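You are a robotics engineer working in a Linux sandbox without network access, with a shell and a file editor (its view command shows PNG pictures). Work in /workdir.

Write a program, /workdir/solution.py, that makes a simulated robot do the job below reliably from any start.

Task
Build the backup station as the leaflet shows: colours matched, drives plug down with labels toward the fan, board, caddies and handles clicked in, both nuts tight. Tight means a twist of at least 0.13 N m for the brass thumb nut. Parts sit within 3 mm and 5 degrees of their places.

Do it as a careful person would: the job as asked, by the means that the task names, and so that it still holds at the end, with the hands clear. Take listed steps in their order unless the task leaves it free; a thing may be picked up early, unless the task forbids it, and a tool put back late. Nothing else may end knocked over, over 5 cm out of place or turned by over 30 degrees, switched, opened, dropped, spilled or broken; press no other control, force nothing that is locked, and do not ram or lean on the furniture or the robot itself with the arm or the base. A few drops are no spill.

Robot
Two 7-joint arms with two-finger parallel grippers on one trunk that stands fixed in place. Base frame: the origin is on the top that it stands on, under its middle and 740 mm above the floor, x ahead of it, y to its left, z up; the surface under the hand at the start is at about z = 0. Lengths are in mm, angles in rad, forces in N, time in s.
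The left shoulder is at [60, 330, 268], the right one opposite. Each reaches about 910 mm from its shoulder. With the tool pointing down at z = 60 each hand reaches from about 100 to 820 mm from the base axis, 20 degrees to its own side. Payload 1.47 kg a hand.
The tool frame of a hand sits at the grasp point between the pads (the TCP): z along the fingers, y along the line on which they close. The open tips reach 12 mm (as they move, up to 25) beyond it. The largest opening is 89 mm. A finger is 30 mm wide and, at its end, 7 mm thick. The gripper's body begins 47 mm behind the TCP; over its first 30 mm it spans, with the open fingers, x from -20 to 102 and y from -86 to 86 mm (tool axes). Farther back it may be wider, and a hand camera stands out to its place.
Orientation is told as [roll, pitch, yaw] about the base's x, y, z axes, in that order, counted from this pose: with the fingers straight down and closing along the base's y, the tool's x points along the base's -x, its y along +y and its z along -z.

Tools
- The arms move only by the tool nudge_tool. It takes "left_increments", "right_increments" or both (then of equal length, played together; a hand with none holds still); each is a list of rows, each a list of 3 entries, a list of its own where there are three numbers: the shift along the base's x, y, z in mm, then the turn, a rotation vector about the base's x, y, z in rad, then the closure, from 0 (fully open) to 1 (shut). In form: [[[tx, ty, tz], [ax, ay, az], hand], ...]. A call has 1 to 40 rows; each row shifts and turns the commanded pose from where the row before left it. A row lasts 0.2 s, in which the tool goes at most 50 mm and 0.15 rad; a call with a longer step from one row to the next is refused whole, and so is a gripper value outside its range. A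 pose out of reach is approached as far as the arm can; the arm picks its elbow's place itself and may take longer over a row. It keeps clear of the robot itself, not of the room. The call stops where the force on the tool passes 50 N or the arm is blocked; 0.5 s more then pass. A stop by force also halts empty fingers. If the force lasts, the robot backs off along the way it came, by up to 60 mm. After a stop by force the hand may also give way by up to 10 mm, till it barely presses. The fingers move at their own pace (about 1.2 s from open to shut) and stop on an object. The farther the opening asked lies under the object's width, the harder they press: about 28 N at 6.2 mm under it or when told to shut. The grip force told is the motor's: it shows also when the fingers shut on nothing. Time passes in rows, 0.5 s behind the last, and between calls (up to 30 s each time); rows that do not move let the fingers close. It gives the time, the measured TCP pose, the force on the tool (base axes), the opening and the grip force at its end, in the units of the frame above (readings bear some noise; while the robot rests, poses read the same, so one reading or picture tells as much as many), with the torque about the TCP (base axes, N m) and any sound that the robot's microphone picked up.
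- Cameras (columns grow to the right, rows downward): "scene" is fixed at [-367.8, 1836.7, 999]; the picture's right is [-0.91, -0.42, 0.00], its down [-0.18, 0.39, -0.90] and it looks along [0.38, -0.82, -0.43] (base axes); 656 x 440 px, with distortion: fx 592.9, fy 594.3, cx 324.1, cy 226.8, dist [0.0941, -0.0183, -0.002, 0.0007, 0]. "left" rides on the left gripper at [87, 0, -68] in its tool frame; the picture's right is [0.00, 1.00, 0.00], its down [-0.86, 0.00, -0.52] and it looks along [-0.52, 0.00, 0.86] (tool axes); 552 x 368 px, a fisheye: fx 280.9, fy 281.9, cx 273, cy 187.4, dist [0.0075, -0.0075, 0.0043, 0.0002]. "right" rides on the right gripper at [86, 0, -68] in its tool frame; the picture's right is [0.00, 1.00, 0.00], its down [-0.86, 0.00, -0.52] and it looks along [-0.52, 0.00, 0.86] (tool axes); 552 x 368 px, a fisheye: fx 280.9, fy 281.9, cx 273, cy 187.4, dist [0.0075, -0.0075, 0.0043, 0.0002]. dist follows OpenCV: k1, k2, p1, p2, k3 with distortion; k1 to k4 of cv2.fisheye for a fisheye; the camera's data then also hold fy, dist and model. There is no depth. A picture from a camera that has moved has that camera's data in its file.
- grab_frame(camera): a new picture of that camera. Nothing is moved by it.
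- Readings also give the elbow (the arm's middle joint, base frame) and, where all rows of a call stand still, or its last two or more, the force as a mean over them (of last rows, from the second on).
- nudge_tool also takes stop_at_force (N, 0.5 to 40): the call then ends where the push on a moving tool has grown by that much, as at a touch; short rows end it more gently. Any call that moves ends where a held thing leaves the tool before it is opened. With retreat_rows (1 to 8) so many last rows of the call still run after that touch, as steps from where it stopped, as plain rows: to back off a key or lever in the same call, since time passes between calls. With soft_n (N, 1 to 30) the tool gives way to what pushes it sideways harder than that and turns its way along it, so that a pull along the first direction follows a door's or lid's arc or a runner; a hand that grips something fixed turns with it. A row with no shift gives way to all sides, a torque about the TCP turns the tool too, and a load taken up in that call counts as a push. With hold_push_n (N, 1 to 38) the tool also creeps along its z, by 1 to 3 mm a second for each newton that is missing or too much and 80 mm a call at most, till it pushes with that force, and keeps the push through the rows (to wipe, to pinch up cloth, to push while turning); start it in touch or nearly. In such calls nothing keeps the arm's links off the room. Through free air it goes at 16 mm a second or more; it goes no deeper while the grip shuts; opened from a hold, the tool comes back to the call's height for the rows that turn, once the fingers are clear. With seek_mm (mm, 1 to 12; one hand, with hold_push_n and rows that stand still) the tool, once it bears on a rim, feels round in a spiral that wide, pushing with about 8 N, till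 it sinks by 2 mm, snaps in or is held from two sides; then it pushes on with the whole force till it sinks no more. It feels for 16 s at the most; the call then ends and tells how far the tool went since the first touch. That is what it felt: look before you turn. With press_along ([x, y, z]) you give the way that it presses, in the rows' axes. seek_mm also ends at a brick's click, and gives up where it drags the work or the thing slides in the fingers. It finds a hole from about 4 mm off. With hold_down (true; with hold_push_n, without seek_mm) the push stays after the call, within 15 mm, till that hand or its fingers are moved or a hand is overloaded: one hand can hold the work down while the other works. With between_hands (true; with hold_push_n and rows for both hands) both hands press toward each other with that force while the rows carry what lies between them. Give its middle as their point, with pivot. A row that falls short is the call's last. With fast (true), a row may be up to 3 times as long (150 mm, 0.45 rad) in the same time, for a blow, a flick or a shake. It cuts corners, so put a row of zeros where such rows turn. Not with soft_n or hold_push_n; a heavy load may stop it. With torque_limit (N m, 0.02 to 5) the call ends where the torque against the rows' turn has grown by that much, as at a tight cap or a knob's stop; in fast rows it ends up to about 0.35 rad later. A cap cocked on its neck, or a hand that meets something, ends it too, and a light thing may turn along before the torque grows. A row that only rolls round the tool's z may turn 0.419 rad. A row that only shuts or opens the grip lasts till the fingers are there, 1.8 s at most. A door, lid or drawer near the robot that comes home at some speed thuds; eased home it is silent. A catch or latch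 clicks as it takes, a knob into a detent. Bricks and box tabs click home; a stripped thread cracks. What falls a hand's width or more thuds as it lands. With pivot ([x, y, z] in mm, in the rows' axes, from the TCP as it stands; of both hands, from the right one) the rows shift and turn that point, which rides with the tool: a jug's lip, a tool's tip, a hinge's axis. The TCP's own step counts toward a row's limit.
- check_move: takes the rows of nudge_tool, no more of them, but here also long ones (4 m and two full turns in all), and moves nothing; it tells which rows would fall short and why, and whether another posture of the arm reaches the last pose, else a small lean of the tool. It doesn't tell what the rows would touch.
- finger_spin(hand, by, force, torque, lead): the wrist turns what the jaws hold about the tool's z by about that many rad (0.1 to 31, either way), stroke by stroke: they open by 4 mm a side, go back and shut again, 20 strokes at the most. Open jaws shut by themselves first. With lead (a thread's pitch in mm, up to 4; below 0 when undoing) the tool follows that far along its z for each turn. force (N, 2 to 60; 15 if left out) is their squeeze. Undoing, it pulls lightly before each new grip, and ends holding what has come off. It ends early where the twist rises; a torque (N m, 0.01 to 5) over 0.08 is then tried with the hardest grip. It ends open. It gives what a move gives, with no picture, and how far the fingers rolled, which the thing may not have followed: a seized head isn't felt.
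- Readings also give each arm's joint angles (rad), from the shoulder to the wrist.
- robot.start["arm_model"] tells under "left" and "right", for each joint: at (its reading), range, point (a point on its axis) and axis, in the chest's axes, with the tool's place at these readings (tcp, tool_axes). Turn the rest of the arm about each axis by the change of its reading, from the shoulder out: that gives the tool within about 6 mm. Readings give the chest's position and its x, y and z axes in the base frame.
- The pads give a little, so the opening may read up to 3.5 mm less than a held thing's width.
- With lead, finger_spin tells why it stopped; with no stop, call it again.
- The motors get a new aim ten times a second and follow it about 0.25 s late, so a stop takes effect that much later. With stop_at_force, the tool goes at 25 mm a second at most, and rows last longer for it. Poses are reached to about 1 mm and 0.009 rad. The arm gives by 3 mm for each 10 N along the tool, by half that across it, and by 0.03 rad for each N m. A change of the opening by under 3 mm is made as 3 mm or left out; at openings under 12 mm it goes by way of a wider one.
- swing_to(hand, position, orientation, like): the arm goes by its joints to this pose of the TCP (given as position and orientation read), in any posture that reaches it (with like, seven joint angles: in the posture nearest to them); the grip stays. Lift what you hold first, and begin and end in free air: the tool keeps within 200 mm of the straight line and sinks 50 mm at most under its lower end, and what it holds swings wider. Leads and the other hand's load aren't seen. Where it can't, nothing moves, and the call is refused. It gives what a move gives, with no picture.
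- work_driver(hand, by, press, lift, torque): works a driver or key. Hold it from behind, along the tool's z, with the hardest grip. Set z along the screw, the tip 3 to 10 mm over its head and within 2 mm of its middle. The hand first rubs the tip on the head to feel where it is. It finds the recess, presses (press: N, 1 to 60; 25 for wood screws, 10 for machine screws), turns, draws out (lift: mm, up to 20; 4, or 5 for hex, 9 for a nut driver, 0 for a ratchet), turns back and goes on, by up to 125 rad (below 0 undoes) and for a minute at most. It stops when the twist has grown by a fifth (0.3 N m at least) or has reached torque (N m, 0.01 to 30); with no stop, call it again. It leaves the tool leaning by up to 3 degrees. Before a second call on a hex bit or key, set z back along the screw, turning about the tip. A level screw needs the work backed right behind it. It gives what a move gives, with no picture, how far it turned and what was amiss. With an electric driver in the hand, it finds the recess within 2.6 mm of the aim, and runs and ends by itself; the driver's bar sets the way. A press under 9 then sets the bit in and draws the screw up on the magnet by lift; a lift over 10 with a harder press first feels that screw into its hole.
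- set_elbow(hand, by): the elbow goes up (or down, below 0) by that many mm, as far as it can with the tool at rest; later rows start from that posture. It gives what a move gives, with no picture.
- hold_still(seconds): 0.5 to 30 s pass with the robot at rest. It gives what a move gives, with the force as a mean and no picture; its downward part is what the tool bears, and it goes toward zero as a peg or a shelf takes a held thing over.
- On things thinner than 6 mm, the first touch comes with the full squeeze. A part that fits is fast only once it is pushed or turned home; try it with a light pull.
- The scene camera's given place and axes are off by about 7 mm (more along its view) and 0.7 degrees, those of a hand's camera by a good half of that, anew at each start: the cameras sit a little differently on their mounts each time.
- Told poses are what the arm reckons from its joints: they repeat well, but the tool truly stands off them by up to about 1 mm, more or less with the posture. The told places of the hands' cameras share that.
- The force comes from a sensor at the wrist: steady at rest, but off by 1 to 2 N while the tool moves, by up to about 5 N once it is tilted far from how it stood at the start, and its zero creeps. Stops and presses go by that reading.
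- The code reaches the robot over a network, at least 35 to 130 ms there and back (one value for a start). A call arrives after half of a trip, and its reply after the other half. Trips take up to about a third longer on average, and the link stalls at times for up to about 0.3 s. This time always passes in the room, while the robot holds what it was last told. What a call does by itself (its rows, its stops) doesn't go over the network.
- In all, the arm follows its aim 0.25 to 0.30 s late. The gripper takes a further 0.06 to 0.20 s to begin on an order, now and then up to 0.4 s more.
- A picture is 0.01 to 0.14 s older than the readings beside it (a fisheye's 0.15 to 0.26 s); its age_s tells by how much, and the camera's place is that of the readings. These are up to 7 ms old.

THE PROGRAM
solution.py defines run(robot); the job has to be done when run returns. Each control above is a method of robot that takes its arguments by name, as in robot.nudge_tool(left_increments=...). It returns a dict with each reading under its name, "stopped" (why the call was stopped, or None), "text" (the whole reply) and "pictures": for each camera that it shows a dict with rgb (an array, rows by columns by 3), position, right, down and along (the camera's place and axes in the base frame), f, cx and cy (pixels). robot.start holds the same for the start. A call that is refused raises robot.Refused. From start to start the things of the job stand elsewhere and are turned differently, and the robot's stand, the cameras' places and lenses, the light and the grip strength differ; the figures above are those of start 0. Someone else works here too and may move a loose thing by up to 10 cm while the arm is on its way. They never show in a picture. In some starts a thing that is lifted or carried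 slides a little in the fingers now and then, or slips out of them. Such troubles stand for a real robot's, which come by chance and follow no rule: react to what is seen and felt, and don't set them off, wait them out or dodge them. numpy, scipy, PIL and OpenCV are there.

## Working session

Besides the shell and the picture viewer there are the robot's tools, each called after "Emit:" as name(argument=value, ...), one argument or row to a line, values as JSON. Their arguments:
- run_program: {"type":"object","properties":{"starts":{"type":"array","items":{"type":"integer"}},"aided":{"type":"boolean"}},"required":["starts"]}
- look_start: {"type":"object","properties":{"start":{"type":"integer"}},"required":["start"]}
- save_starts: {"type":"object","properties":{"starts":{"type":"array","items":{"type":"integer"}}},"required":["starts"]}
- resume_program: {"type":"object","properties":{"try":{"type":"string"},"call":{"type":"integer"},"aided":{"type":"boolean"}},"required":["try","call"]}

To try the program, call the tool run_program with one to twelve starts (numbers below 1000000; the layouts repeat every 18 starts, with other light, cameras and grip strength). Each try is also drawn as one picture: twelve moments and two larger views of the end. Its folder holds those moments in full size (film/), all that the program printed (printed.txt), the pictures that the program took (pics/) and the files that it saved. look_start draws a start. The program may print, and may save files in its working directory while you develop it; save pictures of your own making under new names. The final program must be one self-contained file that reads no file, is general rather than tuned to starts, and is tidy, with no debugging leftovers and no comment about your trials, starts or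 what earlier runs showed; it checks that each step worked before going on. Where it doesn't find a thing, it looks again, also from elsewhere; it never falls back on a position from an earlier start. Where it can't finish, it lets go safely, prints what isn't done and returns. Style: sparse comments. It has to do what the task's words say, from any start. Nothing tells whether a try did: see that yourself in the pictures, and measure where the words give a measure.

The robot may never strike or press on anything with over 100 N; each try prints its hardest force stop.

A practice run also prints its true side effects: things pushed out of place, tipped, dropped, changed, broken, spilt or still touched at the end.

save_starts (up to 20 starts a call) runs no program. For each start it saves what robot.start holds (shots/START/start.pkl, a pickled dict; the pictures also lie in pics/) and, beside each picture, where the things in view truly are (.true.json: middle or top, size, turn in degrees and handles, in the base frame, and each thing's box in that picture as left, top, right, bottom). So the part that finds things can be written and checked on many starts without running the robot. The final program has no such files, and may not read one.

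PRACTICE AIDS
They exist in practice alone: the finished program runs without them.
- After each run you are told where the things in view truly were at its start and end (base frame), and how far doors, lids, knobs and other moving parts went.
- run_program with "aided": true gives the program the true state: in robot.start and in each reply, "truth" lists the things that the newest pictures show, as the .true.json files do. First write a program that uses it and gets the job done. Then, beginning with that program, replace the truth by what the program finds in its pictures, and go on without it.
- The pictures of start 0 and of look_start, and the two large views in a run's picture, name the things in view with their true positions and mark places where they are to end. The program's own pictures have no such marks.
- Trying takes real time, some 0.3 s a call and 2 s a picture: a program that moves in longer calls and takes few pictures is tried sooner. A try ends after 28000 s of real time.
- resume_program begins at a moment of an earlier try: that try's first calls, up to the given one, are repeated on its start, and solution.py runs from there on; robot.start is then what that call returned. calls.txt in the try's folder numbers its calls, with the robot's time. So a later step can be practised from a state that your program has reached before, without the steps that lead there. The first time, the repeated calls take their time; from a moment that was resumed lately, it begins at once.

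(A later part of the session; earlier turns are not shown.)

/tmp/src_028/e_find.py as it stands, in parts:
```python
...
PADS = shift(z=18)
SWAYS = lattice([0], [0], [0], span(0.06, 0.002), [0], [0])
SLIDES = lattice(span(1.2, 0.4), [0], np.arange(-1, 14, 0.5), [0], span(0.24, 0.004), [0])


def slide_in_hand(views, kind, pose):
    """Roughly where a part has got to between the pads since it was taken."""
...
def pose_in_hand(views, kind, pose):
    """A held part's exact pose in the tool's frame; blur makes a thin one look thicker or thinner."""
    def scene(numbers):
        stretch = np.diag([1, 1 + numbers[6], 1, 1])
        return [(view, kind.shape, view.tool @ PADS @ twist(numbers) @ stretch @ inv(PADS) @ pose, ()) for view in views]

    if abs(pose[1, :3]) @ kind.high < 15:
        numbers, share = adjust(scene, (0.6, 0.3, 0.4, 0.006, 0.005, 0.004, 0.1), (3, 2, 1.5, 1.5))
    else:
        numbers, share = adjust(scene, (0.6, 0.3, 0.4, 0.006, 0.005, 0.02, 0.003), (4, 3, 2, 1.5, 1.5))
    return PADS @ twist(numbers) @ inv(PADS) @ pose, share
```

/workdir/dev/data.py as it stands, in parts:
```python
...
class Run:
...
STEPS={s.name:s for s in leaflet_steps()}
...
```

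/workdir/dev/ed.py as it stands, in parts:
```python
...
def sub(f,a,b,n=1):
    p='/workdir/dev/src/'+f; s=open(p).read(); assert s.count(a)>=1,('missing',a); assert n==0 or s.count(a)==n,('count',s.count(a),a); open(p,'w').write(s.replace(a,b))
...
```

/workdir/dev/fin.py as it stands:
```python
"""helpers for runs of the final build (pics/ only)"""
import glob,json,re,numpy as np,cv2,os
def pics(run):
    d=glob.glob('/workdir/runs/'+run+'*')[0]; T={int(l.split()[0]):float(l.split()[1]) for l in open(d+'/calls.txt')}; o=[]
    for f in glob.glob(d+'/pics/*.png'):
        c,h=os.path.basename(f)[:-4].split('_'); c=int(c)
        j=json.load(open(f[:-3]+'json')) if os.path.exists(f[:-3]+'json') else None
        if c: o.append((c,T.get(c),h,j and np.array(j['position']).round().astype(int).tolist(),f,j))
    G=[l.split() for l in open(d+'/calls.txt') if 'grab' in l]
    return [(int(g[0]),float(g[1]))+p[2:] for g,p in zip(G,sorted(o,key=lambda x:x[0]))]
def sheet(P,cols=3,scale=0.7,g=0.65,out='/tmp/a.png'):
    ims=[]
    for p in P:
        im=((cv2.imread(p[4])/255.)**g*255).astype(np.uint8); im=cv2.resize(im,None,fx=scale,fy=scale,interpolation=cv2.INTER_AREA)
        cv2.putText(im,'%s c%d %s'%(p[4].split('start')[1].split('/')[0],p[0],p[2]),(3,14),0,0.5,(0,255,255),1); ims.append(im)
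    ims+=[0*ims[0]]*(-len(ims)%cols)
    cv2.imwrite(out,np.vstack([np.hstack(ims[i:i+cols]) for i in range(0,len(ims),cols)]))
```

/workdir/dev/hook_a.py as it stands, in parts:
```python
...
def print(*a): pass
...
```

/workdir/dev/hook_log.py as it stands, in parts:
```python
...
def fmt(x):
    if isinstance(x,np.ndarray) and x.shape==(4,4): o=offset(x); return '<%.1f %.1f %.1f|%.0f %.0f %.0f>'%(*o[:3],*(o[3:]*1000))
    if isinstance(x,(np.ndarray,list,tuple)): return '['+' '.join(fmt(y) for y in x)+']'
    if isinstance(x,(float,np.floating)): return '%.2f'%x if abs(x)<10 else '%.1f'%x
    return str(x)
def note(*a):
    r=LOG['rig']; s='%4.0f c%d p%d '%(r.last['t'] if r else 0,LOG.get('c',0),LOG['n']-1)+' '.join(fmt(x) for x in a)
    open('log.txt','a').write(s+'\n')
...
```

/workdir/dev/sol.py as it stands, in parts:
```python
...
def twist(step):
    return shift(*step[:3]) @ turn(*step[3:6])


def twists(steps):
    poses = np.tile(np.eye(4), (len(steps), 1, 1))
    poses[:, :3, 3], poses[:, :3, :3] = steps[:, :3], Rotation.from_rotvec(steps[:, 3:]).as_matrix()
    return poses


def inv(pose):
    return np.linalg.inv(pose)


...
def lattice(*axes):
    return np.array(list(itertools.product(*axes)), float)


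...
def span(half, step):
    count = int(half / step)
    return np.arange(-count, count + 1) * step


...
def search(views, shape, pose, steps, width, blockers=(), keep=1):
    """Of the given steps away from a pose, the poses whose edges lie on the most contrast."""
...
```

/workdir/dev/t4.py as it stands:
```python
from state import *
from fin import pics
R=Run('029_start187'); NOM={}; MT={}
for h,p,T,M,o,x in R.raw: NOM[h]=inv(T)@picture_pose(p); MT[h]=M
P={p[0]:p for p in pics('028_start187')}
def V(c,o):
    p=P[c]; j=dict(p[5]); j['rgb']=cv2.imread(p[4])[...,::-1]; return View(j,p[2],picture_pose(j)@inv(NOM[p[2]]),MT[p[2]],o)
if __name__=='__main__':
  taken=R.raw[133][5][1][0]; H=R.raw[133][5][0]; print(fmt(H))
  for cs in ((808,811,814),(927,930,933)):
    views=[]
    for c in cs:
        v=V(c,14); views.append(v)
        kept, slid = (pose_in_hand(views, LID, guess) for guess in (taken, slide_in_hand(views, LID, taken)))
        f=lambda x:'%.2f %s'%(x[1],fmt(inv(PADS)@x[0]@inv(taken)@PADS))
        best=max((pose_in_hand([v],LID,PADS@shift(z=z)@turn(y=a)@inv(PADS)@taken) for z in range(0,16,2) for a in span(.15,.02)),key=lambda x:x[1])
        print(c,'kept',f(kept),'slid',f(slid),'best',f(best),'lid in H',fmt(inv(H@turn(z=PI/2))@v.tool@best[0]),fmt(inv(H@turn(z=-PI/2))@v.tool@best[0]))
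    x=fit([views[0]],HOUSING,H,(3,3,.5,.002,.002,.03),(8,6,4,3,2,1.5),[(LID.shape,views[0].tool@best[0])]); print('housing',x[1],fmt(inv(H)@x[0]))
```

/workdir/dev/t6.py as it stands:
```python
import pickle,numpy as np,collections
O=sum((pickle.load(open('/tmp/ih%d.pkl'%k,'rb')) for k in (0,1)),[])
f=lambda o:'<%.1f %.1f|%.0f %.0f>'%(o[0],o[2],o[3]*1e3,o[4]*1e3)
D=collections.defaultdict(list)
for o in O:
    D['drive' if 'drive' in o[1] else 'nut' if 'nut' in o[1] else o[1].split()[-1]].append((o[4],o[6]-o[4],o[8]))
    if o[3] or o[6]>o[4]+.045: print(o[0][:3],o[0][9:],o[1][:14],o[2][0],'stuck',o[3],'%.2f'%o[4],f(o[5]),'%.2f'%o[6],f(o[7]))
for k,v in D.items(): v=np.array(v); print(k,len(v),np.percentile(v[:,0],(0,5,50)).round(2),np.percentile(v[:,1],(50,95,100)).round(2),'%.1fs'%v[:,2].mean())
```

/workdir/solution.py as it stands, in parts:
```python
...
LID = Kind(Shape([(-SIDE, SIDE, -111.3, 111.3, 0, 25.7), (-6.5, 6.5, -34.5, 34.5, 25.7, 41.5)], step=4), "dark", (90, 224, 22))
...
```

```bash
cd /workdir/dev && grep -v '#D$' src/h_job.py
```

```text
# ---------------------------------------------------------------- the job

HOUSING_PARTS = ("housing", "contents", "stud 1", "stud -1")
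FACES, EDGES = (-PI / 2, PI / 2), (0, PI)
LEANS = span(0.75, 0.1)
PITCH, FIRST_TURN, TIGHT = 1.0, 4.8, 0.2


class Grasp:
    """A way to hold a part: the tool's pose on it, the width between the pads, and the opening beforehand.

    One that is not direct only serves to move the part to a better place."""

    def __init__(self, yaw, tips, width, aside=0.0, frame=np.eye(4), lean=0.0, direct=True, cost=0.0, spare=15):
        corner = 15 * np.sign(lean)
        self.pose = (frame @ turn(z=yaw) @ shift(aside + corner - np.clip(45 * lean, -11, 11), 0, tips) @ turn(y=lean)
                     @ shift(-corner, 0, tip_reach(width)) @ TOOL_DOWN)
        self.width, self.opening, self.cost = width, min(width + spare, 88.9), cost
        self.by_top = self.pose[2, 2] < -0.99
        leaves_top_free = self.pose[2, 0] < 0.5 and self.pose[2, 2] > -0.1
        self.direct = direct and (self.by_top or leaves_top_free)


class Step:
    """A part, how it is held, and its seat in the housing.

    mouth is the height at which it meets its guides; below the height lowest, the fingers would wedge."""

    def __init__(self, name, kind, hold, seat, lowest, push, mouth=RIM, keyed=False, clicks=False, looks=(CLEAR,)):
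        self.name, self.kind, self.lowest, self.push = name, kind, lowest, push
        self.mouth, self.keyed, self.clicks, self.looks = mouth, keyed, clicks, looks
        self.grasps = [Grasp(yaw, *hold[1:]) for yaw in hold[0]]
        if kind.rests is RACKED:
            asides = hold[3:] or ((0,) if kind is DRIVE else (0, -16, 16))
            self.other_grasps = [Grasp(yaw, hold[1] + up, hold[2], aside, cost=2 + up / 3)
                                 for yaw, up, aside in lattice(hold[0], (0, 7), asides)]
        elif kind is NUT:
            self.other_grasps = [Grasp(yaw, *hold[1:], lean=lean, direct=False, spare=9)
                                 for yaw, lean in lattice(np.arange(32) * PI / 16, LEANS)]
        else:
            self.other_grasps = [Grasp(yaw, *hold[1:], lean=lean, direct=False) for yaw in hold[0] for lean in LEANS]
        self.seats = [seat @ turn(z=yaw) for yaw in ([0] if keyed else hold[0] if kind is NUT else EDGES)]


def leaflet_steps():
    steps = [Step("board", BOARD, (FACES, 82, 10, 16), shift(-80.5, 0, 10), 101.5, 44, keyed=True, clicks=True),
             Step("dust filter", FILTER, (FACES, 77, 6, 16), shift(83, 0, 10), 101.5, 13),
             Step("fan", FAN, (FACES, 61, 15), shift(60, 0, 24.5), 102, 13)]
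    steps += [Step(f"{colour} caddy", CADDIES[colour], (FACES, 61, 15), shift(u, 0, 10), 97 if colour == "blue" else 85, 44,
                   clicks=True) for colour, u in BAYS.items()]
    steps += [Step(f"drive in the {colour} caddy", DRIVE, (EDGES, 76, 70), shift(u, 0, 14), 104.5, 25, 102, keyed=True)
              for colour, u in BAYS.items()]
    steps += [Step(f"{colour} handle", HANDLES[colour], (FACES, 8, 15), shift(u, 0, 103), 116, 44, 114, clicks=True,
                   looks=(CLEAR, 55)) for colour, u in BAYS.items()]
    steps += [Step("lid", LID, (FACES, 27, 14, -18), shift(z=RIM) @ turn(z=PI / 2), RIM, 13, RIM + 13, looks=(230,))]
    return steps + [Step(f"nut at the {end} end", NUT, (np.arange(8) * PI / 4, 1.5, 17.5), shift(u, 0, RIM + 25.5), RIM, 3,
                         RIM + 35, looks=(CLEAR, 40)) for end, u in (("board", -STUD), ("fan", STUD))]


def bench_grasps(kind, pose):
    """Grasps for a handle or nut that lies on its side or back: by its ends, and for a handle also across its bar."""
    frame = inv(pose) @ footprint(kind, pose)
    if kind is NUT:
        return [Grasp(yaw, 1, 17.5, -4 * np.sign(lean) or -8, frame, lean, False, spare=11)
                for yaw, lean in lattice(EDGES, LEANS)]
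    grasps = [Grasp(yaw, 2, 2 * kind.high[1], aside, frame, cost=abs(aside) / 5) for yaw in EDGES for aside in (0, -10, 10)]
    grasps += [Grasp(yaw, 2, 2 * kind.high[1], 0, frame, lean, False) for yaw in EDGES for lean in LEANS]
    x, _, z = apply(inv(frame), [(0, 0, 15.5)])[0]
    width = 15 if abs(pose[2, 2]) > 0.7 else 7
    return grasps + [Grasp(yaw, max(z - 8, 1.5), width, 0, frame @ shift(x), lean, False) for yaw in FACES for lean in LEANS]


def fallen_grasps(step, pose):
    """Grasps for a tall part that has fallen: across its width or its thickness, from whichever side is up."""
    kind, grasps = step.kind, step.grasps + step.other_grasps
    thick, wide, long = np.ptp(kind.shape.boxes[0, 0]), 2 * kind.high[1], kind.shape.boxes[0, 2, 1]
    for yaw, lean in lattice(EDGES, span(0.75, 0.25)):
        for deep, aside in lattice((18, 11), (0, -9, 9)):
            cost = 6 - deep / 6 + abs(aside) / 9
            grasps += [Grasp(yaw, long - deep, wide, aside, lean=lean, cost=cost),
                       Grasp(yaw, -deep, wide, aside, turn(x=PI), lean, cost=cost + 4)]
            if kind not in (BOARD, DRIVE):
                grasps += [Grasp(yaw + PI / 2, long - deep - 8, thick, 3 * aside, lean=lean, direct=False, cost=cost)]
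        for side, back in lattice(FACES, (18, 37, 52, 70)):
            place, cost = shift(z=kind.high[2] - back), 8 + abs(back - 37) / 30 + 3 * abs(lean)
            grasps += [Grasp(yaw, -deep, wide, 0, place @ turn(y=side), lean, back > 30, cost + 4 / deep)
                       for deep in (9, 5, 3, 2, 1)]
            grasps += [Grasp(yaw + PI / 2, wide / 2 - 17, thick, 0, place @ turn(x=side), lean, back > 30,
                             cost + 9 * (kind is DRIVE))]
    return [grasp for grasp in grasps if (pose @ grasp.pose)[2, 2] < -0.55 and lowest_tip(pose @ grasp.pose, grasp.width) > 0]


class Held:
    """A part in a hand, its pose in the tool's frame, and where it came from."""

    def __init__(self, hand, kind, grasp, seen, origin):
        self.hand, self.kind, self.width, self.origin = hand, kind, grasp.width, origin
        self.taken = inv(grasp.pose)
        # The pads centre and square the part; only its place between them stays as it was.
        self.taken = twist(offset(seen @ grasp.pose) * (1, 0, 1, 0, 1, 0)) @ self.taken
        self.pose, self.direct = self.taken, grasp.direct

    def balls(self):
        centres = apply(self.pose, cells(self.kind.low, self.kind.high, 20))
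        return np.c_[centres, np.full(len(centres), 10)]

    def landing(self):
        """How the part is set on a spot of the bench."""
        kind = self.kind
        if kind is NUT and not upright(self.origin):
            # The hand changes its lean so much that a nut taken on its side drops flat.
            lean = (self.origin @ inv(self.pose))[2, 0]
            turned = TOOL_DOWN @ turn(y=0.9 if abs(lean) < 0.06 else -0.25 * np.sign(lean)) @ self.pose
        elif kind.rests is RACKED or self.origin is None:
            ways = [np.eye(4)] + [turn(x=side) for side in FACES] + [turn(y=side) for side in FACES]
            turned = min(ways, key=lambda way: (way @ inv(self.pose))[2, 2])
        else:
            return inv(footprint(kind, self.origin)) @ self.origin
        points = apply(turned, kind.shape.points)
        return shift(*-apply(turned, [kind.middle])[0, :2], -points[:, 2].min()) @ turned


class Job:
    def __init__(self, robot):
        self.rig = Rig(robot)
        self.bench = Bench(self.rig)
        self.missed, self.last_seen, self.held, self.fell_at, self.placed_by = [], {}, None, None, None

    def seat_path(self, kind, grasp_pose, seat):
        """From beside the housing, where the part shows against the bench, to its seat."""
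        home, across = self.bench.housing @ seat, self.bench.housing[:3, 1]
        over, aside = shift(z=CLEAR + 5 - home[2, 3]) @ home @ grasp_pose, 125 if kind is LID else 0 if kind is NUT else 90
        path = [shift(*(-aside * np.sign(across[0]) * across)) @ over, over, home @ grasp_pose]
        return path + [path[-1] @ turn(z=roll) for roll in (FIRST_TURN / 2, FIRST_TURN) if kind is NUT]

    def best_seat(self, step, hand, grasp_pose, width):
        costs = [self.rig.plan(hand, self.seat_path(step.kind, grasp_pose, seat), width, HOUSING_PARTS)[0] for seat in step.seats]
        return min(costs), step.seats[np.argmin(costs)]

    def onward_cost(self, step, hand, grasp):
        """The cost of bringing a part so taken to its seat, by the other hand unless it is held by its top."""
        if grasp.by_top:
            return self.best_seat(step, hand, grasp.pose, grasp.width)[0]
        return min(self.best_seat(step, other_hand(hand), way.pose, way.width)[0] for way in step.grasps)

    def choose(self, step, pose, views=()):
        """The easiest grasp that gives the arm's own base as wide a berth as can be had."""
        for berth in BERTHS:
            self.rig.berth = berth
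            choice = self.easiest(step, pose, views)
            if choice:
                return choice
        self.rig.berth = BERTHS[0]
        return None

    def easiest(self, step, pose, views=()):
        """The easiest hand and grasp for a part, if there is any."""
        if self.fell_at is not None:
            grasps = fallen_grasps(step, pose)
        else:
            grasps = step.grasps + step.other_grasps if upright(pose) else bench_grasps(step.kind, pose)
        ranked = [(grasp.cost + 6 * (1 + (pose @ grasp.pose)[2, 2]) + 12 * (not grasp.direct), grasp) for grasp in grasps]
        least, choice = np.inf, None
        for base, grasp in sorted(ranked, key=lambda option: option[0]):
            if base + 1 > least:
                break
            tool = pose @ grasp.pose
            leeway = self.rig.leeway(tool, grasp.opening)
            if self.fell_at is not None and self.rig.leeway(tool, max(grasp.width - 8, 0)) < 0:
                continue
            base += max(3 - leeway / 2, 0) if leeway > 0 else np.inf
            base += sum(4 + 4 * (apart(tool, old)[0] < 5) for old in self.missed if abs(tool[:3, 1] @ old[:3, 1]) > 0.95)
            if base < least and step.kind.high[2] < 30:
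                base += 150 * crowding(views, tool, grasp.opening)
            for hand in HANDS * bool(base + 1 < least):
                hover, present = (above(place, grasp.opening, step.looks[0]) for place in (tool, self.rig.tool(hand)))
                cost = base + self.rig.plan(hand, [hover, tool], grasp.opening, ["table"])[0]
                cost += np.minimum(apart(hover, present), (100, 1)) @ (0.003, 0.3)
                if cost < least and grasp.direct:
                    cost += self.onward_cost(step, hand, grasp)
                if cost < least:
                    least, choice = cost, (hand, grasp)
        return choice

    def confirm(self, step, pose):
        """Brings a hand over a part; gives the choice of grasp, and the pose that the hand's camera shows, if any."""
        rig, kind, views = self.rig, step.kind, []
        for _ in range(5):
            choice, informed = self.choose(step, pose, views), bool(views)
            if not choice:
                break
            hand, grasp = choice
            if not views and (step.keyed or kind.shape is HANDLE_SHAPE and upright(pose)):
                views, pose = self.bench.both_faces(kind, pose, hand)
                continue
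            rig.rise(hand)
            rig.grip(hand, grasp.opening)
            rig.reach(hand, [above(pose @ grasp.pose, grasp.opening, step.looks[0]), pose @ grasp.pose], ["table"])
            for tips in step.looks:
                if tips < step.looks[0]:
                    rig.go(hand, above(pose @ grasp.pose, grasp.opening, tips))
                    if not rig.in_sight(hand, apply(pose, [kind.middle])[0]):
                        continue
                views.append(rig.look(hand))
                found, there = examine(views, kind, pose)
                if not there:
                    return choice, None
                found = min((found @ turn(z=yaw) for yaw in EDGES), key=lambda way: apart(pose, way)[1])
                change, pose = apart(pose, found), found
                crowded = kind.high[2] < 30 and crowding(views, pose @ grasp.pose, grasp.opening) > 0.015
                if change[0] > 6 or change[1] > 0.15 or crowded and not informed:
                    break
            else:
                return choice, pose
        return choice, None

    def approach(self, step):
        bench, kind = self.bench, step.kind
        for sweep in range(3):
            if sweep:
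                bench.survey(sweep)
            for old in self.last_seen.pop(kind, []) + bench.candidates(kind, bench.views)[:3]:
                choice, pose = self.confirm(step, old)
                if choice and pose is None:
                    for moved in bench.look_round(kind, old, choice[0]):
                        choice, pose = self.confirm(step, moved)
                if pose is not None:
                    self.last_seen[kind] = [pose]
                    bench.emptied += [old, pose]
                    return choice, pose
        raise Trouble("it was not found within reach")

    def approach_fallen(self, step):
        rig = self.rig
        pose = self.bench.seek_fallen(step.kind, self.fell_at)
        with self.bench.minding_neighbours((0.5, -0.5, 0)):
            choice = self.choose(step, pose)
        if not choice:
            raise Trouble("it fell where the hands cannot get at it")
        hand, grasp = choice
        rig.grip(hand, grasp.opening)
        rig.reach(hand, [above(pose @ grasp.pose, grasp.opening), pose @ grasp.pose], ["table"])
        return choice, pose

    def take(self, hand, kind, grasp, pose, origin):
        if abs(self.rig.grip(hand, 0) - grasp.width) > 3.5:
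            self.rig.grip(hand, grasp.opening)
            raise Trouble("the fingers missed it")
        self.held = Held(hand, kind, grasp, inv(self.rig.tool(hand)) @ pose, origin)
        self.rig.load[hand] = self.held.balls()

    def let_go(self, held, spare):
        self.rig.grip(held.hand, self.rig.opening(held.hand) + spare)
        self.rig.load[held.hand] = np.zeros((0, 4))
        if held is self.held:
            self.held = None

    def fetch(self, step):
        rig, kind, fallen = self.rig, step.kind, self.fell_at is not None
        (hand, grasp), pose = self.approach_fallen(step) if fallen else self.approach(step)
        target = pose @ grasp.pose
        top = apply(pose, lattice(*zip(kind.low, kind.high)))[:, 2].max()
        self.missed.append(target)
        rig.go(hand, above(target, grasp.opening, top + 8))
        rig.go(hand, target, 4, stop_at_force=5)
        rig.trim(hand, target)
        self.take(hand, kind, grasp, pose, pose)
        self.missed, self.fell_at = [], None
        if kind.rests is RACKED:
            if not fallen:
                self.bench.add_rack(footprint(kind, pose))
            rig.go(hand, rig.tool(hand) @ shift(z=-25), 6)
        elif not grasp.direct:
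            rig.go(hand, above(rig.tool(hand), grasp.width))
        rig.rise(hand)
        rig.berth = BERTHS[0]

    def left_at(self, kind, pose):
        if kind.rests is RACKED:
            self.fell_at = footprint(kind, pose) @ RACKED[0]
        else:
            self.last_seen[kind] = [footprint(kind, pose) if kind is NUT else pose]

    def can_put(self, pose):
        rig, hand, target = self.rig, self.held.hand, pose @ inv(self.held.pose)
        return (rig.leeway(target, self.held.width + 10) > 0
                and rig.plan(hand, [shift(z=CLEAR) @ target, target], skip=["table"])[0] < np.inf)

    def put_down(self, pose):
        """Sets the held part on the bench or in its rack."""
        rig, held, hand = self.rig, self.held, self.held.hand
        target = pose @ inv(held.pose)
        rig.reach(hand, [shift(z=CLEAR) @ target, target], ["table"])
        rig.go(hand, shift(z=35) @ target)
        rig.zero(hand)
        rig.sink(hand, 38, 3, 3)
        if rig.height(hand) > target[2, 3] + 12:
            raise Trouble("something is in the way where it was to be put down")
        self.left_at(held.kind, pose)
        self.let_go(held, 12)
        rig.rise(hand)

    def relocate(self, step):
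        """Moves the held part to a free place from which it can be taken in a better way."""
        held = self.held
        landing, tall = held.landing(), held.kind.rests is RACKED
        for spot in self.bench.free_spots(held.kind, other_hand(held.hand)):
            if self.can_put(spot @ landing):
                choice = None if tall else self.easiest(step, spot if held.kind is NUT else spot @ landing)
                if tall or choice and choice[1].direct:
                    return self.put_down(spot @ landing)
        raise Trouble("there is no free place to turn it round")

    def hand_over(self, step):
        """Passes a part that was picked up lying to the other hand, which takes it by its top."""
        rig, held, options = self.rig, self.held, []
        giver, taker = held.hand, other_hand(held.hand)
        toward = np.sign(rig.arms[taker].shoulder[1]) * PI / 2
        for yaw, flip in lattice((-0.5, 0, 0.5), EDGES + FACES):
            offer = shift(320, 0, 270) @ turn(z=toward + yaw) @ turn(y=PI / 4 * (1 + max(held.pose[2, 2], 0)))
            pose, down = offer @ turn(z=flip), offer[:3, 0]
            if (flip in EDGES) if held.pose[2, 2] > 0.95 else (pose @ inv(held.pose))[:3, 2] @ down > 0.2:
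                cost = rig.plan(giver, [pose @ inv(held.pose)])[0]
                for grasp in step.grasps:
                    path = [pose @ grasp.pose @ shift(z=-80), pose @ grasp.pose]
                    options.append((cost + rig.plan(taker, path, grasp.opening, [giver])[0], pose, grasp, path))
        _, pose, grasp, path = min(options, key=lambda option: option[0])
        rig.rise(taker)
        rig.reach(giver, [pose @ inv(held.pose)])
        rig.grip(taker, grasp.opening)
        rig.reach(taker, path, skip=[giver])
        expected, views = rig.tool(giver) @ held.pose, []
        for back in (35, 0):
            views.append(rig.look(taker))
            steps = lattice(span(6, 1), span(3, 1), span(6, 2), [0], [0], [0])
            pose = locate(views, held.kind.shape, expected, steps, (1.5, 1.5, 1.5, 0.008, 0.03, 0.008), 3)[0]
            rig.go(taker, pose @ grasp.pose @ shift(z=-back), 12, **({} if back else {"stop_at_force": 6}))
        self.take(taker, held.kind, grasp, pose, None)
        self.let_go(held, 20)
        rig.go(taker, rig.tool(taker) @ shift(z=-80))

    def foot(self):
        return (self.rig.tool(self.held.hand) @ self.held.pose)[2, 3]

    def feed(self, part, depth):
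        """Lowers the held part from a pose until its foot is at a depth, feeling for the way in."""
        rig, held, hand = self.rig, self.held, self.held.hand
        length = held.pose[2, 3] - PADS[2, 3]
        tall = length > 50
        offsets = lattice(span(3.4, 1.7), span(12.5, 2.5) if tall else span(3.4, 1.7))
        doubt = norm(offsets * (1.6 if tall else 1.1, 1))
        for _ in range(11):
            aside, doubt[doubt.argmin()] = offsets[doubt.argmin()], np.inf
            # A foot that is far off has swung there about the pads.
            lean = tall * (aside - np.clip(aside, -1.7, 1.7)) / length
            goal = part @ shift(*aside) @ turn(lean[1], -lean[0]) @ inv(held.pose)
            rig.go(hand, goal, 10)
            rig.trim(hand, goal, held.pose[:3, 3])
            rig.zero(hand)
            if rig.lower(hand, self.foot() - depth, 1.5, (3, 6, 9)):
                return
            corner = rig.lever(hand, rig.tool(hand) @ held.pose)[1]
            if tall and abs(corner) > 20:
                doubt += 3 * ((offsets[:, 1] - aside[1]) * corner >= 0)
            rig.bear(hand, 0)
            rig.go(hand, shift(z=4) @ rig.tool(hand), 10)
            part = shift(z=self.foot() - part[2, 3]) @ part
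        raise Trouble("it does not go in")

    def line_up(self, step):
        """Carries the held part to just above its seat, and gives the seat's pose as seen on the way."""
        rig, held, hand, kind = self.rig, self.held, self.held.hand, self.held.kind
        seat = self.best_seat(step, hand, inv(held.pose), held.width)[1]
        rig.reach(hand, self.seat_path(kind, inv(held.pose), seat), skip=HOUSING_PARTS)
        views = []
        for height in (None, CLEAR, step.mouth + 14):
            if height:
                rig.go(hand, shift(z=height - seat[2, 3]) @ self.bench.housing @ seat @ inv(held.pose), 12)
            views.append(rig.look(hand))
            kept, slid = (pose_in_hand(views, kind, guess) for guess in (held.taken, slide_in_hand(views, kind, held.taken)))
            held.pose = slid[0] if slid[1] > kept[1] + 0.03 else kept[0]
            if kind is DRIVE and not height and face_match(views[-1], kind, rig.tool(hand) @ held.pose) < -0.05:
                held.pose = held.taken = held.taken @ turn(z=PI)
                raise Trouble("its label is on the other side")
            if height and kind is not LID:
                self.bench.follow_housing(views[-1], [(kind.shape, rig.tool(hand) @ held.pose)])
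        return self.bench.housing @ seat

    def insert(self, step):
        rig, held, hand = self.rig, self.held, self.held.hand
        home = self.line_up(step)
        floor, mouth = home[2, 3], home[2, 3] + step.mouth - step.seats[0][2, 3]
        if held.kind is NUT:
            self.start_thread(home)
            self.let_go(held, 6)
            self.placed_by = hand
            return
        self.feed(shift(z=mouth + 10 - floor) @ home, max(mouth - 12, self.foot() - rig.tips(hand) + step.lowest))
        rest = min(rig.tips(hand) - step.lowest, self.foot() - floor - 1)
        rig.lower(hand, rest, 5 if rest > 20 else 2, (6, 9, 13))
        if norm(rig.force(hand)) > 2:
            rig.bear(hand, 0)
        if self.foot() > floor + max(0.55 * (mouth - floor), 9):
            raise Trouble("it jams on the way in")
        self.let_go(held, 4)
        self.placed_by = hand
        rig.go(hand, shift(z=25) @ rig.tool(hand), 5, stop_at_force=4)
        rig.rise(hand)

    def start_thread(self, home):
        """Sets the held nut on its stud and turns it, until a light pull shows that the thread has caught."""
        rig, held, hand = self.rig, self.held, self.held.hand
        goal = shift(z=13) @ home @ inv(held.pose)
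        for _ in range(3):
            rig.go(hand, goal, 10)
            rig.trim(hand, goal, held.pose[:3, 3])
            rig.zero(hand)
            rig.sink(hand, 8, 1, 2)
            rig.nudge(hand, [np.zeros(6)] * 2, hold_push_n=5, seek_mm=4)
            rig.call("hold_still", seconds=0.5)
            rig.bear(hand, 4)
            roll = np.r_[0, 0, 0, rig.tool(hand)[:3, 2] * FIRST_TURN / 16]
            rig.nudge(hand, [roll - (0, 0, PITCH * FIRST_TURN / 32 / PI, 0, 0, 0)] * 16, torque_limit=0.12)
            before = rig.height(hand)
            rig.bear(hand, -4)
            if rig.height(hand) < before + 0.7 or rig.move(hand, shift(z=6) @ rig.tool(hand), 0.6, stop_at_force=3):
                rig.bear(hand, 0)
                return
            rig.nudge(hand, [-roll] * 16)
        raise Trouble("its thread does not catch")

    def tighten(self, step, hand):
        rig = self.rig
        if rig.tips(hand) > step.mouth:
            grasp = Grasp(0, 5, 17.5)
            seat = self.best_seat(step, hand, grasp.pose, grasp.opening)[1]
            path = self.seat_path(NUT, grasp.pose, seat)
            rig.grip(hand, grasp.opening)
            rig.reach(hand, path, skip=HOUSING_PARTS)
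            rig.go(hand, path[2], 4, stop_at_force=5)
            if abs(rig.grip(hand, 0) - grasp.width) > 3.5:
                rig.grip(hand, grasp.opening)
                self.placed_by = None
                raise Trouble("it is not on its stud")
        for _ in range(5):
            stopped = rig.call("finger_spin", hand=hand, by=25, lead=PITCH, torque=TIGHT) or ""
            if stopped:
                break
        rig.grip(hand, 30)
        rig.rise(hand)
        if "torque" not in stopped:
            raise Trouble("it did not come tight")

    def press_home(self, step, hand):
        """Presses on a part with shut fingers and checks by touch that it stands at its right height."""
        rig, kind = self.rig, step.kind
        home = self.bench.housing @ step.seats[0]
        top = home[2, 3] + (79.5 if kind.shape is CADDY_SHAPE else kind.high[2])
        tools = [home @ turn(z=yaw) @ TOOL_DOWN for yaw in (FACES if kind is FAN else EDGES)]
        paths = [[above(tool, 0), above(tool, 0, top)] for tool in tools]
        path = min(paths, key=lambda path: rig.plan(hand, path, 0, HOUSING_PARTS)[0])
        rig.grip(hand, 0)
        rig.reach(hand, path, skip=HOUSING_PARTS)
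        rig.zero(hand)
        if not rig.sink(hand, rig.tips(hand) - top - 6, 5, 3):
            rig.sink(hand, 12, 1.5, 3)
        for push in (13, 25, 35, 44):
            if push <= step.push and (push < 30 or rig.tips(hand) < top + 5) and "snap" not in rig.heard:
                rig.press(hand, push, top - 4)
        rig.bear(hand, 3)
        proud = rig.tips(hand) - top
        rig.rise(hand)
        if abs(proud) > 3 + step.clicks or step.clicks and "snap" not in rig.heard:
            self.bench.astray = True
            raise Trouble("it does not go home")

    def recover(self):
        """Brings the hands back into free air after a trouble, and notes where a part was lost."""
        rig, held = self.rig, self.held
        rig.call("hold_still", seconds=1.5)
        if held and abs(rig.opening(held.hand) - held.width) > 3.5:
            pose = rig.tool(held.hand) @ held.pose
            self.let_go(held, 6)
            if (abs((inv(self.bench.housing) @ pose)[:3, 3]) < (END + 5, 20, RIM + (60 if held.kind is NUT else 40))).all():
                self.placed_by = held.hand
            else:
                self.left_at(held.kind, footprint(held.kind, pose) @ held.kind.rests[0])
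        for hand in HANDS:
            if not self.held or self.held.hand != hand:
                rig.load[hand] = np.zeros((0, 4))
            rig.rise(hand, pace=8)

    def install(self, step):
        if self.bench.astray:
            self.bench.seek_housing([other_hand(self.held.hand)] if self.held else HANDS)
        for _ in range(4):
            if not (self.held or self.placed_by):
                self.fetch(step)
            if self.held and not self.held.direct:
                self.relocate(step)
        if self.held:
            if self.held.pose[2, 2] > -0.7:
                self.hand_over(step)
            self.rig.heard = ""
            self.insert(step)
        elif not self.placed_by:
            raise Trouble("it cannot be taken in a way that leads to its seat")
        if step.kind is NUT:
            self.tighten(step, self.placed_by)
        self.press_home(step, self.placed_by)
        self.last_seen.pop(step.kind, None)
        self.bench.fill_housing(max(self.bench.filled, step.seats[0][2, 3] + step.kind.high[2]))

    def set_aside(self, step):
        if not self.held:
            self.fetch(step)
        self.relocate(step)

    def free_nuts(self, step):
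        """Moves any nut that the closed housing would put out of reach while the housing is still low."""
        bench = self.bench
        doubts = [bench.housing @ shift(y=doubt) @ inv(bench.housing) for doubt in (-3, 3)]
        bench.fill_housing(CLOSED.boxes[..., 2, 1].max())
        trapped = [pose for pose in bench.candidates(NUT, bench.views)[:2]
                   if not all(self.easiest(step, doubt @ pose) for doubt in doubts)]
        bench.fill_housing(0)
        with bench.minding_neighbours(2):
            for pose in trapped:
                if self.easiest(step, pose):
                    self.last_seen[NUT] = [pose]
                    self.persist(self.set_aside, step)

    def persist(self, action, step):
        self.missed, self.placed_by, self.rig.refused, setbacks = [], None, [], 0
        while True:
            try:
                if setbacks:
                    self.recover()
                return action(step)
            except Trouble as trouble:
                setbacks += 1 if isinstance(trouble, NoWay) else 3
                if setbacks > 21:
                    raise
                print(f"{step.name}: {trouble}; trying again")

    def prepare(self, steps):
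        self.bench.find_housing()
        for hand in HANDS:
            self.bench.calibrate(hand)
        self.bench.map_racks()
        self.free_nuts(steps[-1])

    def withdraw(self):
        """Sets down what is still held and brings both hands clear."""
        for _ in range(3):
            try:
                self.recover()
                if self.held:
                    self.put_back()
                for hand in HANDS:
                    self.rig.park(hand)
                return
            except Trouble as trouble:
                print(f"withdrawing: {trouble}")

    def put_back(self):
        held = self.held
        poses = [spot @ held.landing() for spot in self.bench.free_spots(held.kind, other_hand(held.hand))]
        pose = next((pose for pose in poses + [held.origin] if pose is not None and self.can_put(pose)), None)
        if pose is None:
            raise Trouble("there is no free place to put the part down")
        self.put_down(pose)


def run(robot):
    job, steps = Job(robot), leaflet_steps()
    try:
        job.prepare(steps)
        while steps:
            job.persist(job.install, steps[0])
            print(f"{steps.pop(0).name}: done")
    except Exception as trouble:
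        print(f"Stopped because {trouble}. Not done: {', '.join(step.name for step in steps)}.")
    job.withdraw()
```

```bash
cd /workdir/dev && ./py t6.py | tail -40; ./py t4.py
```

```text
026 129 green handle 98 stuck 0 0.75 <-0.3 0.1|-10 -6> 0.80 <-1.5 1.4|-11 -22>
026 136 red handle 121 stuck 1 0.79 <1.2 -0.5|-12 -41> 0.73 <0.1 2.1|-13 -97>
026 139 green handle 92 stuck 1 0.65 <1.1 2.8|19 -14> 0.54 <0.3 12.1|8 151>
026 139 yellow handle 100 stuck 0 0.79 <-0.0 0.0|-16 -7> 0.87 <-1.3 1.4|-19 -24>
027 164 red handle 111 stuck 1 0.90 <0.4 -0.7|15 -12> 0.92 <0.1 -0.3|20 -20>
027 166 green handle 93 stuck 0 0.77 <-0.6 0.4|-5 1> 0.81 <-1.4 1.8|-5 -21>
027 168 blue handle 89 stuck 1 0.93 <1.0 1.9|6 -37> 0.93 <1.5 1.2|7 -28>
027 168 yellow handle 110 stuck 2 0.97 <1.1 -1.4|-16 -13> 0.91 <0.5 -0.7|-19 -25>
027 170 yellow handle 113 stuck 2 0.89 <1.0 -1.5|10 -32> 0.87 <-0.2 -0.2|11 -49>
027 173 blue handle 87 stuck 1 0.82 <1.0 -0.7|16 -24> 0.81 <0.9 -0.6|19 -26>
029 187 green handle 105 stuck 2 0.88 <1.2 -1.0|5 -28> 0.84 <0.8 0.5|7 -10>
029 187 red handle 125 stuck 6 0.83 <1.6 0.8|11 -55> 0.83 <0.8 2.5|13 -92>
025 110 blue caddy 36 stuck 0 0.74 <-0.2 0.4|-8 -6> 0.79 <-1.9 0.5|-6 22>
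025 118 red handle 126 stuck 1 0.91 <1.0 0.0|-12 -45> 0.93 <1.4 -0.5|-15 -38>
025 122 blue handle 85 stuck 2 0.91 <1.3 -0.9|15 -25> 0.92 <1.1 -0.6|18 -34>
025 122 red handle 109 stuck 1 0.84 <1.0 -0.9|-12 -16> 0.85 <0.7 -0.6|-14 -23>
025 125 board 19 stuck 0 0.45 <-0.1 0.4|-2 2> 0.52 <-0.7 1.3|-4 2>
025 125 blue handle 110 stuck 2 0.85 <0.1 -0.0|4 -7> 0.85 <-0.3 0.5|4 -15>
025 125 red handle 134 stuck 1 0.91 <-1.2 -0.1|8 -4> 0.92 <-1.3 -0.0|10 -5>
025 125 lid 141 stuck 0 0.81 <-2.4 0.8|-4 4> 0.92 <-2.4 1.3|-4 3>
026 127 dust filter 24 stuck 0 0.92 <-0.1 4.6|7 -49> 0.99 <-0.0 4.5|0 -50>
026 132 yellow handle 105 stuck 2 0.93 <1.1 -0.8|-8 -15> 0.93 <0.8 -0.5|-10 -22>
026 137 drive in the g 61 stuck 0 0.73 <-0.6 0.1|-1 -2> 0.82 <-0.4 6.7|3 -45>
026 137 red handle 115 stuck 1 0.93 <0.2 4.4|-13 -8> 0.94 <0.3 4.2|-17 -5>
026 141 board 21 stuck 0 0.57 <-0.0 0.5|10 -2> 0.64 <-1.2 1.8|12 -18>
026 154 yellow handle 118 stuck 0 0.83 <0.2 -0.2|4 -5> 0.88 <-0.6 1.3|6 -32>
026 154 red handle 126 stuck 1 0.78 <1.8 -1.2|-15 -20> 0.80 <-0.0 1.1|-22 -57>
027 163 yellow caddy 44 stuck 0 0.72 <-0.0 0.3|-7 -5> 0.80 <-1.5 0.1|-8 22>
027 165 yellow handle 102 stuck 0 0.85 <-0.1 -0.0|-10 -9> 0.92 <-1.2 1.3|-10 -26>
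027 169 blue handle 85 stuck 0 0.85 <-0.3 0.2|1 -4> 0.90 <-1.0 1.0|1 -13>
027 169 green handle 105 stuck 0 0.80 <-0.5 0.2|3 -3> 0.86 <-1.7 1.5|4 -19>
027 175 yellow handle 102 stuck 2 0.97 <0.8 0.3|14 -41> 0.97 <0.8 0.3|17 -41>
board 37 [0.4  0.44 0.55] [0.   0.04 0.08] 0.5s
filter 37 [0.71 0.78 0.96] [0.   0.03 0.07] 0.5s
fan 37 [0.64 0.68 0.77] [0.   0.01 0.02] 0.4s
caddy 148 [0.63 0.7  0.78] [0.   0.02 0.07] 1.5s
drive 145 [0.63 0.75 0.87] [0.   0.01 0.09] 0.6s
handle 141 [0.59 0.68 0.87] [0.01 0.06 0.1 ] 0.5s
lid 35 [0.79 0.79 0.88] [-0.01  0.04  0.11] 0.7s
nut 70 [0.66 0.81 0.91] [0.   0.03 0.03] 0.4s
<390.4 -95.3 0.0|-0 -0 -1611>
808 kept 0.49 <-1.3 -0.1 0.7|-4 -1 3> slid 0.55 <-1.2 -0.4 1.7|0 -16 -0> best 0.76 <-1.9 -0.1 5.7|3 63 1> lid in H <-124.7 -2.3 148.2|-66 -3 4> <124.7 2.3 148.2|-5 103 -3136>
811 kept 0.45 <-1.2 -0.3 1.0|-3 -3 3> slid 0.51 <-1.0 -0.4 1.6|-0 -13 3> best 0.75 <-1.8 -0.0 5.9|2 64 1> lid in H <-0.5 -2.3 143.3|-71 -12 1> <0.5 2.3 143.3|-19 111 -3138>
814 kept 0.44 <-1.2 -0.3 1.1|-3 -5 3> slid 0.49 <-1.1 -0.4 1.6|-1 -15 3> best 0.76 <-2.0 -0.0 6.9|0 70 -0> lid in H <0.2 -1.0 120.2|-79 -1 4> <-0.2 1.0 120.2|-1 124 -3135>
housing 0.64359444 <0.5 -0.0 -0.2|0 -1 4>
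927 kept 0.44 <-0.1 -0.7 0.6|9 1 -16> slid 0.39 <-0.9 0.2 9.1|61 -124 -10> best 0.71 <-1.1 0.1 4.5|-3 -23 0> lid in H <-124.2 -0.1 152.9|10 -0 2> <124.2 0.1 152.9|-1 -15 -3140>
930 kept 0.41 <-0.3 -0.9 0.7|10 -3 -10> slid 0.38 <-0.9 0.2 9.1|63 -124 -10> best 0.65 <-0.7 0.1 5.0|-2 -24 1> lid in H <-2.8 -3.7 147.5|-55 50 -4> <2.8 3.7 147.5|-78 -86 3136>
933 kept 0.45 <-0.5 -0.7 1.1|11 1 -11> slid 0.38 <-0.9 0.3 9.1|61 -124 -9> best 0.69 <-0.4 0.1 4.3|-2 -24 1> lid in H <-2.0 -4.6 126.6|-55 59 -1> <2.0 4.6 126.6|-92 -87 3138>
housing 0.35913432 <2.5 -4.1 -1.2|0 -2 6>
```

```bash
cd /workdir/dev && cat > e.py <<'EOF'
from ed import *
sub('e_find.py','''span(0.24, 0.004), [0])

''','''span(0.24, 0.004), [0])
FAR_SLIDES = PADS @ twists(lattice([0], [0], range(4, 13, 2), [0], span(0.16, 0.025), [0])) @ inv(PADS)

''')
sub('e_find.py','''    return PADS @ twist(numbers) @ inv(PADS) @ pose, share
''','''    return PADS @ twist(numbers) @ inv(PADS) @ pose, share


def held_pose(views, kind, taken):
    """Where a part is in the hand: about as it was taken, unless it fits clearly better after a slide."""
    kept, slid = (pose_in_hand(views, kind, guess) for guess in (taken, slide_in_hand(views, kind, taken)))
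    pose, share = slid if slid[1] > kept[1] + 0.03 else kept
    if share < 0.8:
        trials = [pose_in_hand(views[:1], kind, guess) for guess in FAR_SLIDES @ taken]
        far = pose_in_hand(views, kind, max(trials, key=lambda trial: trial[1])[0])
        if far[1] > share + 0.08:
            return far[0]
    return pose
''')
sub('h_job.py','''            kept, slid = (pose_in_hand(views, kind, guess) for guess in (held.taken, slide_in_hand(views, kind, held.taken)))
            held.pose = slid[0] if slid[1] > kept[1] + 0.03 else kept[0]
            note("  in hand", max(slid[1], kept[1]), inv(PADS) @ held.pose @ inv(held.taken) @ PADS)  #D
''','''            held.pose = held_pose(views, kind, held.taken)
            note("  in hand", pose_in_hand(views, kind, held.pose)[1], inv(PADS) @ held.pose @ inv(held.taken) @ PADS)  #D
''')
EOF
./py e.py && ./mk final && cat > t7.py <<'EOF'
from state import *
import sys,time
n=0
for d in sorted(glob.glob('../runs/02[5679]*'))[int(sys.argv[1])::2]:
    run=d[8:]; R=Run(run); groups=[]
    for l in open(d+'/log.txt'):
        if ' == ' in l: s=l.split('== ')[1].strip()
        if ' in hand ' in l:
            i=int(re.search(r' p(\d+) ',l)[1])
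            if not groups or groups[-1][1][-1]!=i-1: groups.append([s,[],0])
            groups[-1][1].append(i)
        if ' stuck ' in l: groups[-1][2]+=1
    for s,ids,stuck in groups:
      for k in range(1,len(ids)+1):
        kind=STEPS[s].kind; views=[R[i] for i in ids[:k]]; taken=views[-1].extra[1][0]
        kept, slid = (pose_in_hand(views, kind, guess) for guess in (taken, slide_in_hand(views, kind, taken)))
        cur=slid if slid[1]>kept[1]+.03 else kept
        new=held_pose(views,kind,taken); n+=1
        f=lambda x:fmt(inv(PADS)@x@inv(taken)@PADS)
        if not np.allclose(new,cur[0]): print(run,s,ids[:k],stuck,'%.2f'%cur[1],f(cur[0]),'%.2f'%pose_in_hand(views,kind,new)[1],f(new),flush=True)
print(n)
EOF
(./py t7.py 0 > /tmp/t70 2>&1 & ./py t7.py 1 > /tmp/t71 2>&1; wait); cat /tmp/t70 /tmp/t71
```

```text
Still running in the background as job /tmp/bash_jobs.1000/c1ace8decf1d (pid 14215).
```

```bash
cat /tmp/t70 /tmp/t71
```

```text
026_start136 drive in the green caddy [71] 0 0.65 <0.5 0.0 5.7|0 -29 1> 0.76 <-0.7 0.1 7.0|-1 3 2>
026_start136 lid [126] 0 0.69 <-0.1 -0.3 -0.4|0 3 3> 0.83 <0.0 -0.1 1.0|-8 7 3>
026_start136 lid [126, 127] 0 0.77 <-0.2 -0.2 0.6|-4 13 1> 0.87 <0.1 -0.2 1.0|-8 5 4>
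026_start139 drive in the green caddy [61] 0 0.45 <-0.9 0.1 0.5|-3 -5 3> 0.59 <-2.2 0.1 3.0|-8 -3 -5>
027_start168 lid [123] 0 0.71 <-0.7 -0.0 -0.0|-1 6 0> 0.85 <-1.9 -0.1 0.8|-2 7 0>
997
025_start125 lid [141] 0 0.76 <-0.8 0.1 -0.1|-3 5 1> 0.77 <-2.4 -0.0 1.0|-2 3 -2>
026_start127 dust filter [24] 0 0.72 <-0.1 -0.6 4.6|12 -48 5> 0.99 <0.0 -0.5 4.4|0 -49 -1>
026_start132 lid [118] 0 0.71 <-0.2 -0.1 -0.1|-1 4 0> 0.90 <-2.0 -0.2 0.9|-1 2 -2>
026_start137 drive in the green caddy [61, 62] 0 0.67 <-0.6 -0.1 0.2|-3 0 -8> 0.82 <-0.4 0.1 6.7|3 -43 -5>
026_start137 drive in the green caddy [61, 62, 63] 0 0.73 <-0.6 -0.1 0.1|-1 -2 -5> 0.81 <-0.4 0.2 6.7|3 -45 -4>
027_start171 drive in the blue caddy [56] 0 0.73 <-0.8 0.1 2.6|4 -3 3> 0.82 <-1.8 -0.1 3.5|0 8 -4>
027_start175 drive in the green caddy [63] 0 0.56 <-0.6 0.2 1.2|20 -15 13> 0.70 <-0.8 0.1 6.5|2 -48 -4>
027_start175 drive in the green caddy [63, 64] 0 0.64 <-1.1 -0.2 0.3|2 -3 -3> 0.78 <-0.8 0.0 6.6|-2 -45 -8>
951
```

```bash
cd /workdir/dev && cat > t8.py <<'EOF'
from t4 import *
taken=R.raw[133][5][1][0]
for cs in ((808,811,814),(927,930,933)):
    views=[]
    for c in cs:
        views.append(V(c,14)); p=held_pose(views,LID,taken); print(c,fmt(inv(PADS)@p@inv(taken)@PADS))
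EOF
./py t8.py; ./mk final; ./py lint.py; diff ../solution.py final_028.py; wc -l ../solution.py; grep -n "note(\|#D\|open(" ../solution.py; cp ../solution.py final_030.py
```

```text
808 <-1.9 -0.1 5.3|6 60 2>
811 <-2.0 0.0 5.7|4 66 1>
814 <-1.9 -0.0 6.0|4 64 1>
927 <-2.7 0.1 5.0|-4 -24 0>
930 <-2.7 0.1 5.4|-4 -24 0>
933 <-2.7 0.0 5.6|-5 -25 0>
undefined {'itertools', 'copy', 'contextlib', 'cv2', 'Rotation', 'np'}
unused globals []
unused attrs set()
["# joints passed, centre in that joint's frame, radius", "# hue, saturation and value ranges once a picture is balanced on the table's colour", "# how far a hand stays from its own arm's base: as a rule, and where it cannot otherwise reach a part", '# The pads centre and square the part; only its place between them stays as it was.', '# The hand changes its lean so much that a nut taken on its side drops flat.', '# A foot that is far off has swung there about the pads.']
1997
865d864
< FAR_SLIDES = PADS @ twists(lattice([0], [0], range(4, 13, 2), [0], span(0.16, 0.025), [0])) @ inv(PADS)
895,906d893
< def held_pose(views, kind, taken):
<     """Where a part is in the hand: about as it was taken, unless it fits clearly better after a slide."""
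<     kept, slid = (pose_in_hand(views, kind, guess) for guess in (taken, slide_in_hand(views, kind, taken)))
<     pose, share = slid if slid[1] > kept[1] + 0.03 else kept
<     if share < 0.8:
<         trials = [pose_in_hand(views[:1], kind, guess) for guess in FAR_SLIDES @ taken]
<         far = pose_in_hand(views, kind, max(trials, key=lambda trial: trial[1])[0])
<         if far[1] > share + 0.08:
<             return far[0]
<     return pose
< 
< 
1793c1780,1781
<             held.pose = held_pose(views, kind, held.taken)
---
>             kept, slid = (pose_in_hand(views, kind, guess) for guess in (held.taken, slide_in_hand(views, kind, held.taken)))
>             held.pose = slid[0] if slid[1] > kept[1] + 0.03 else kept[0]
1996 ../solution.py
```

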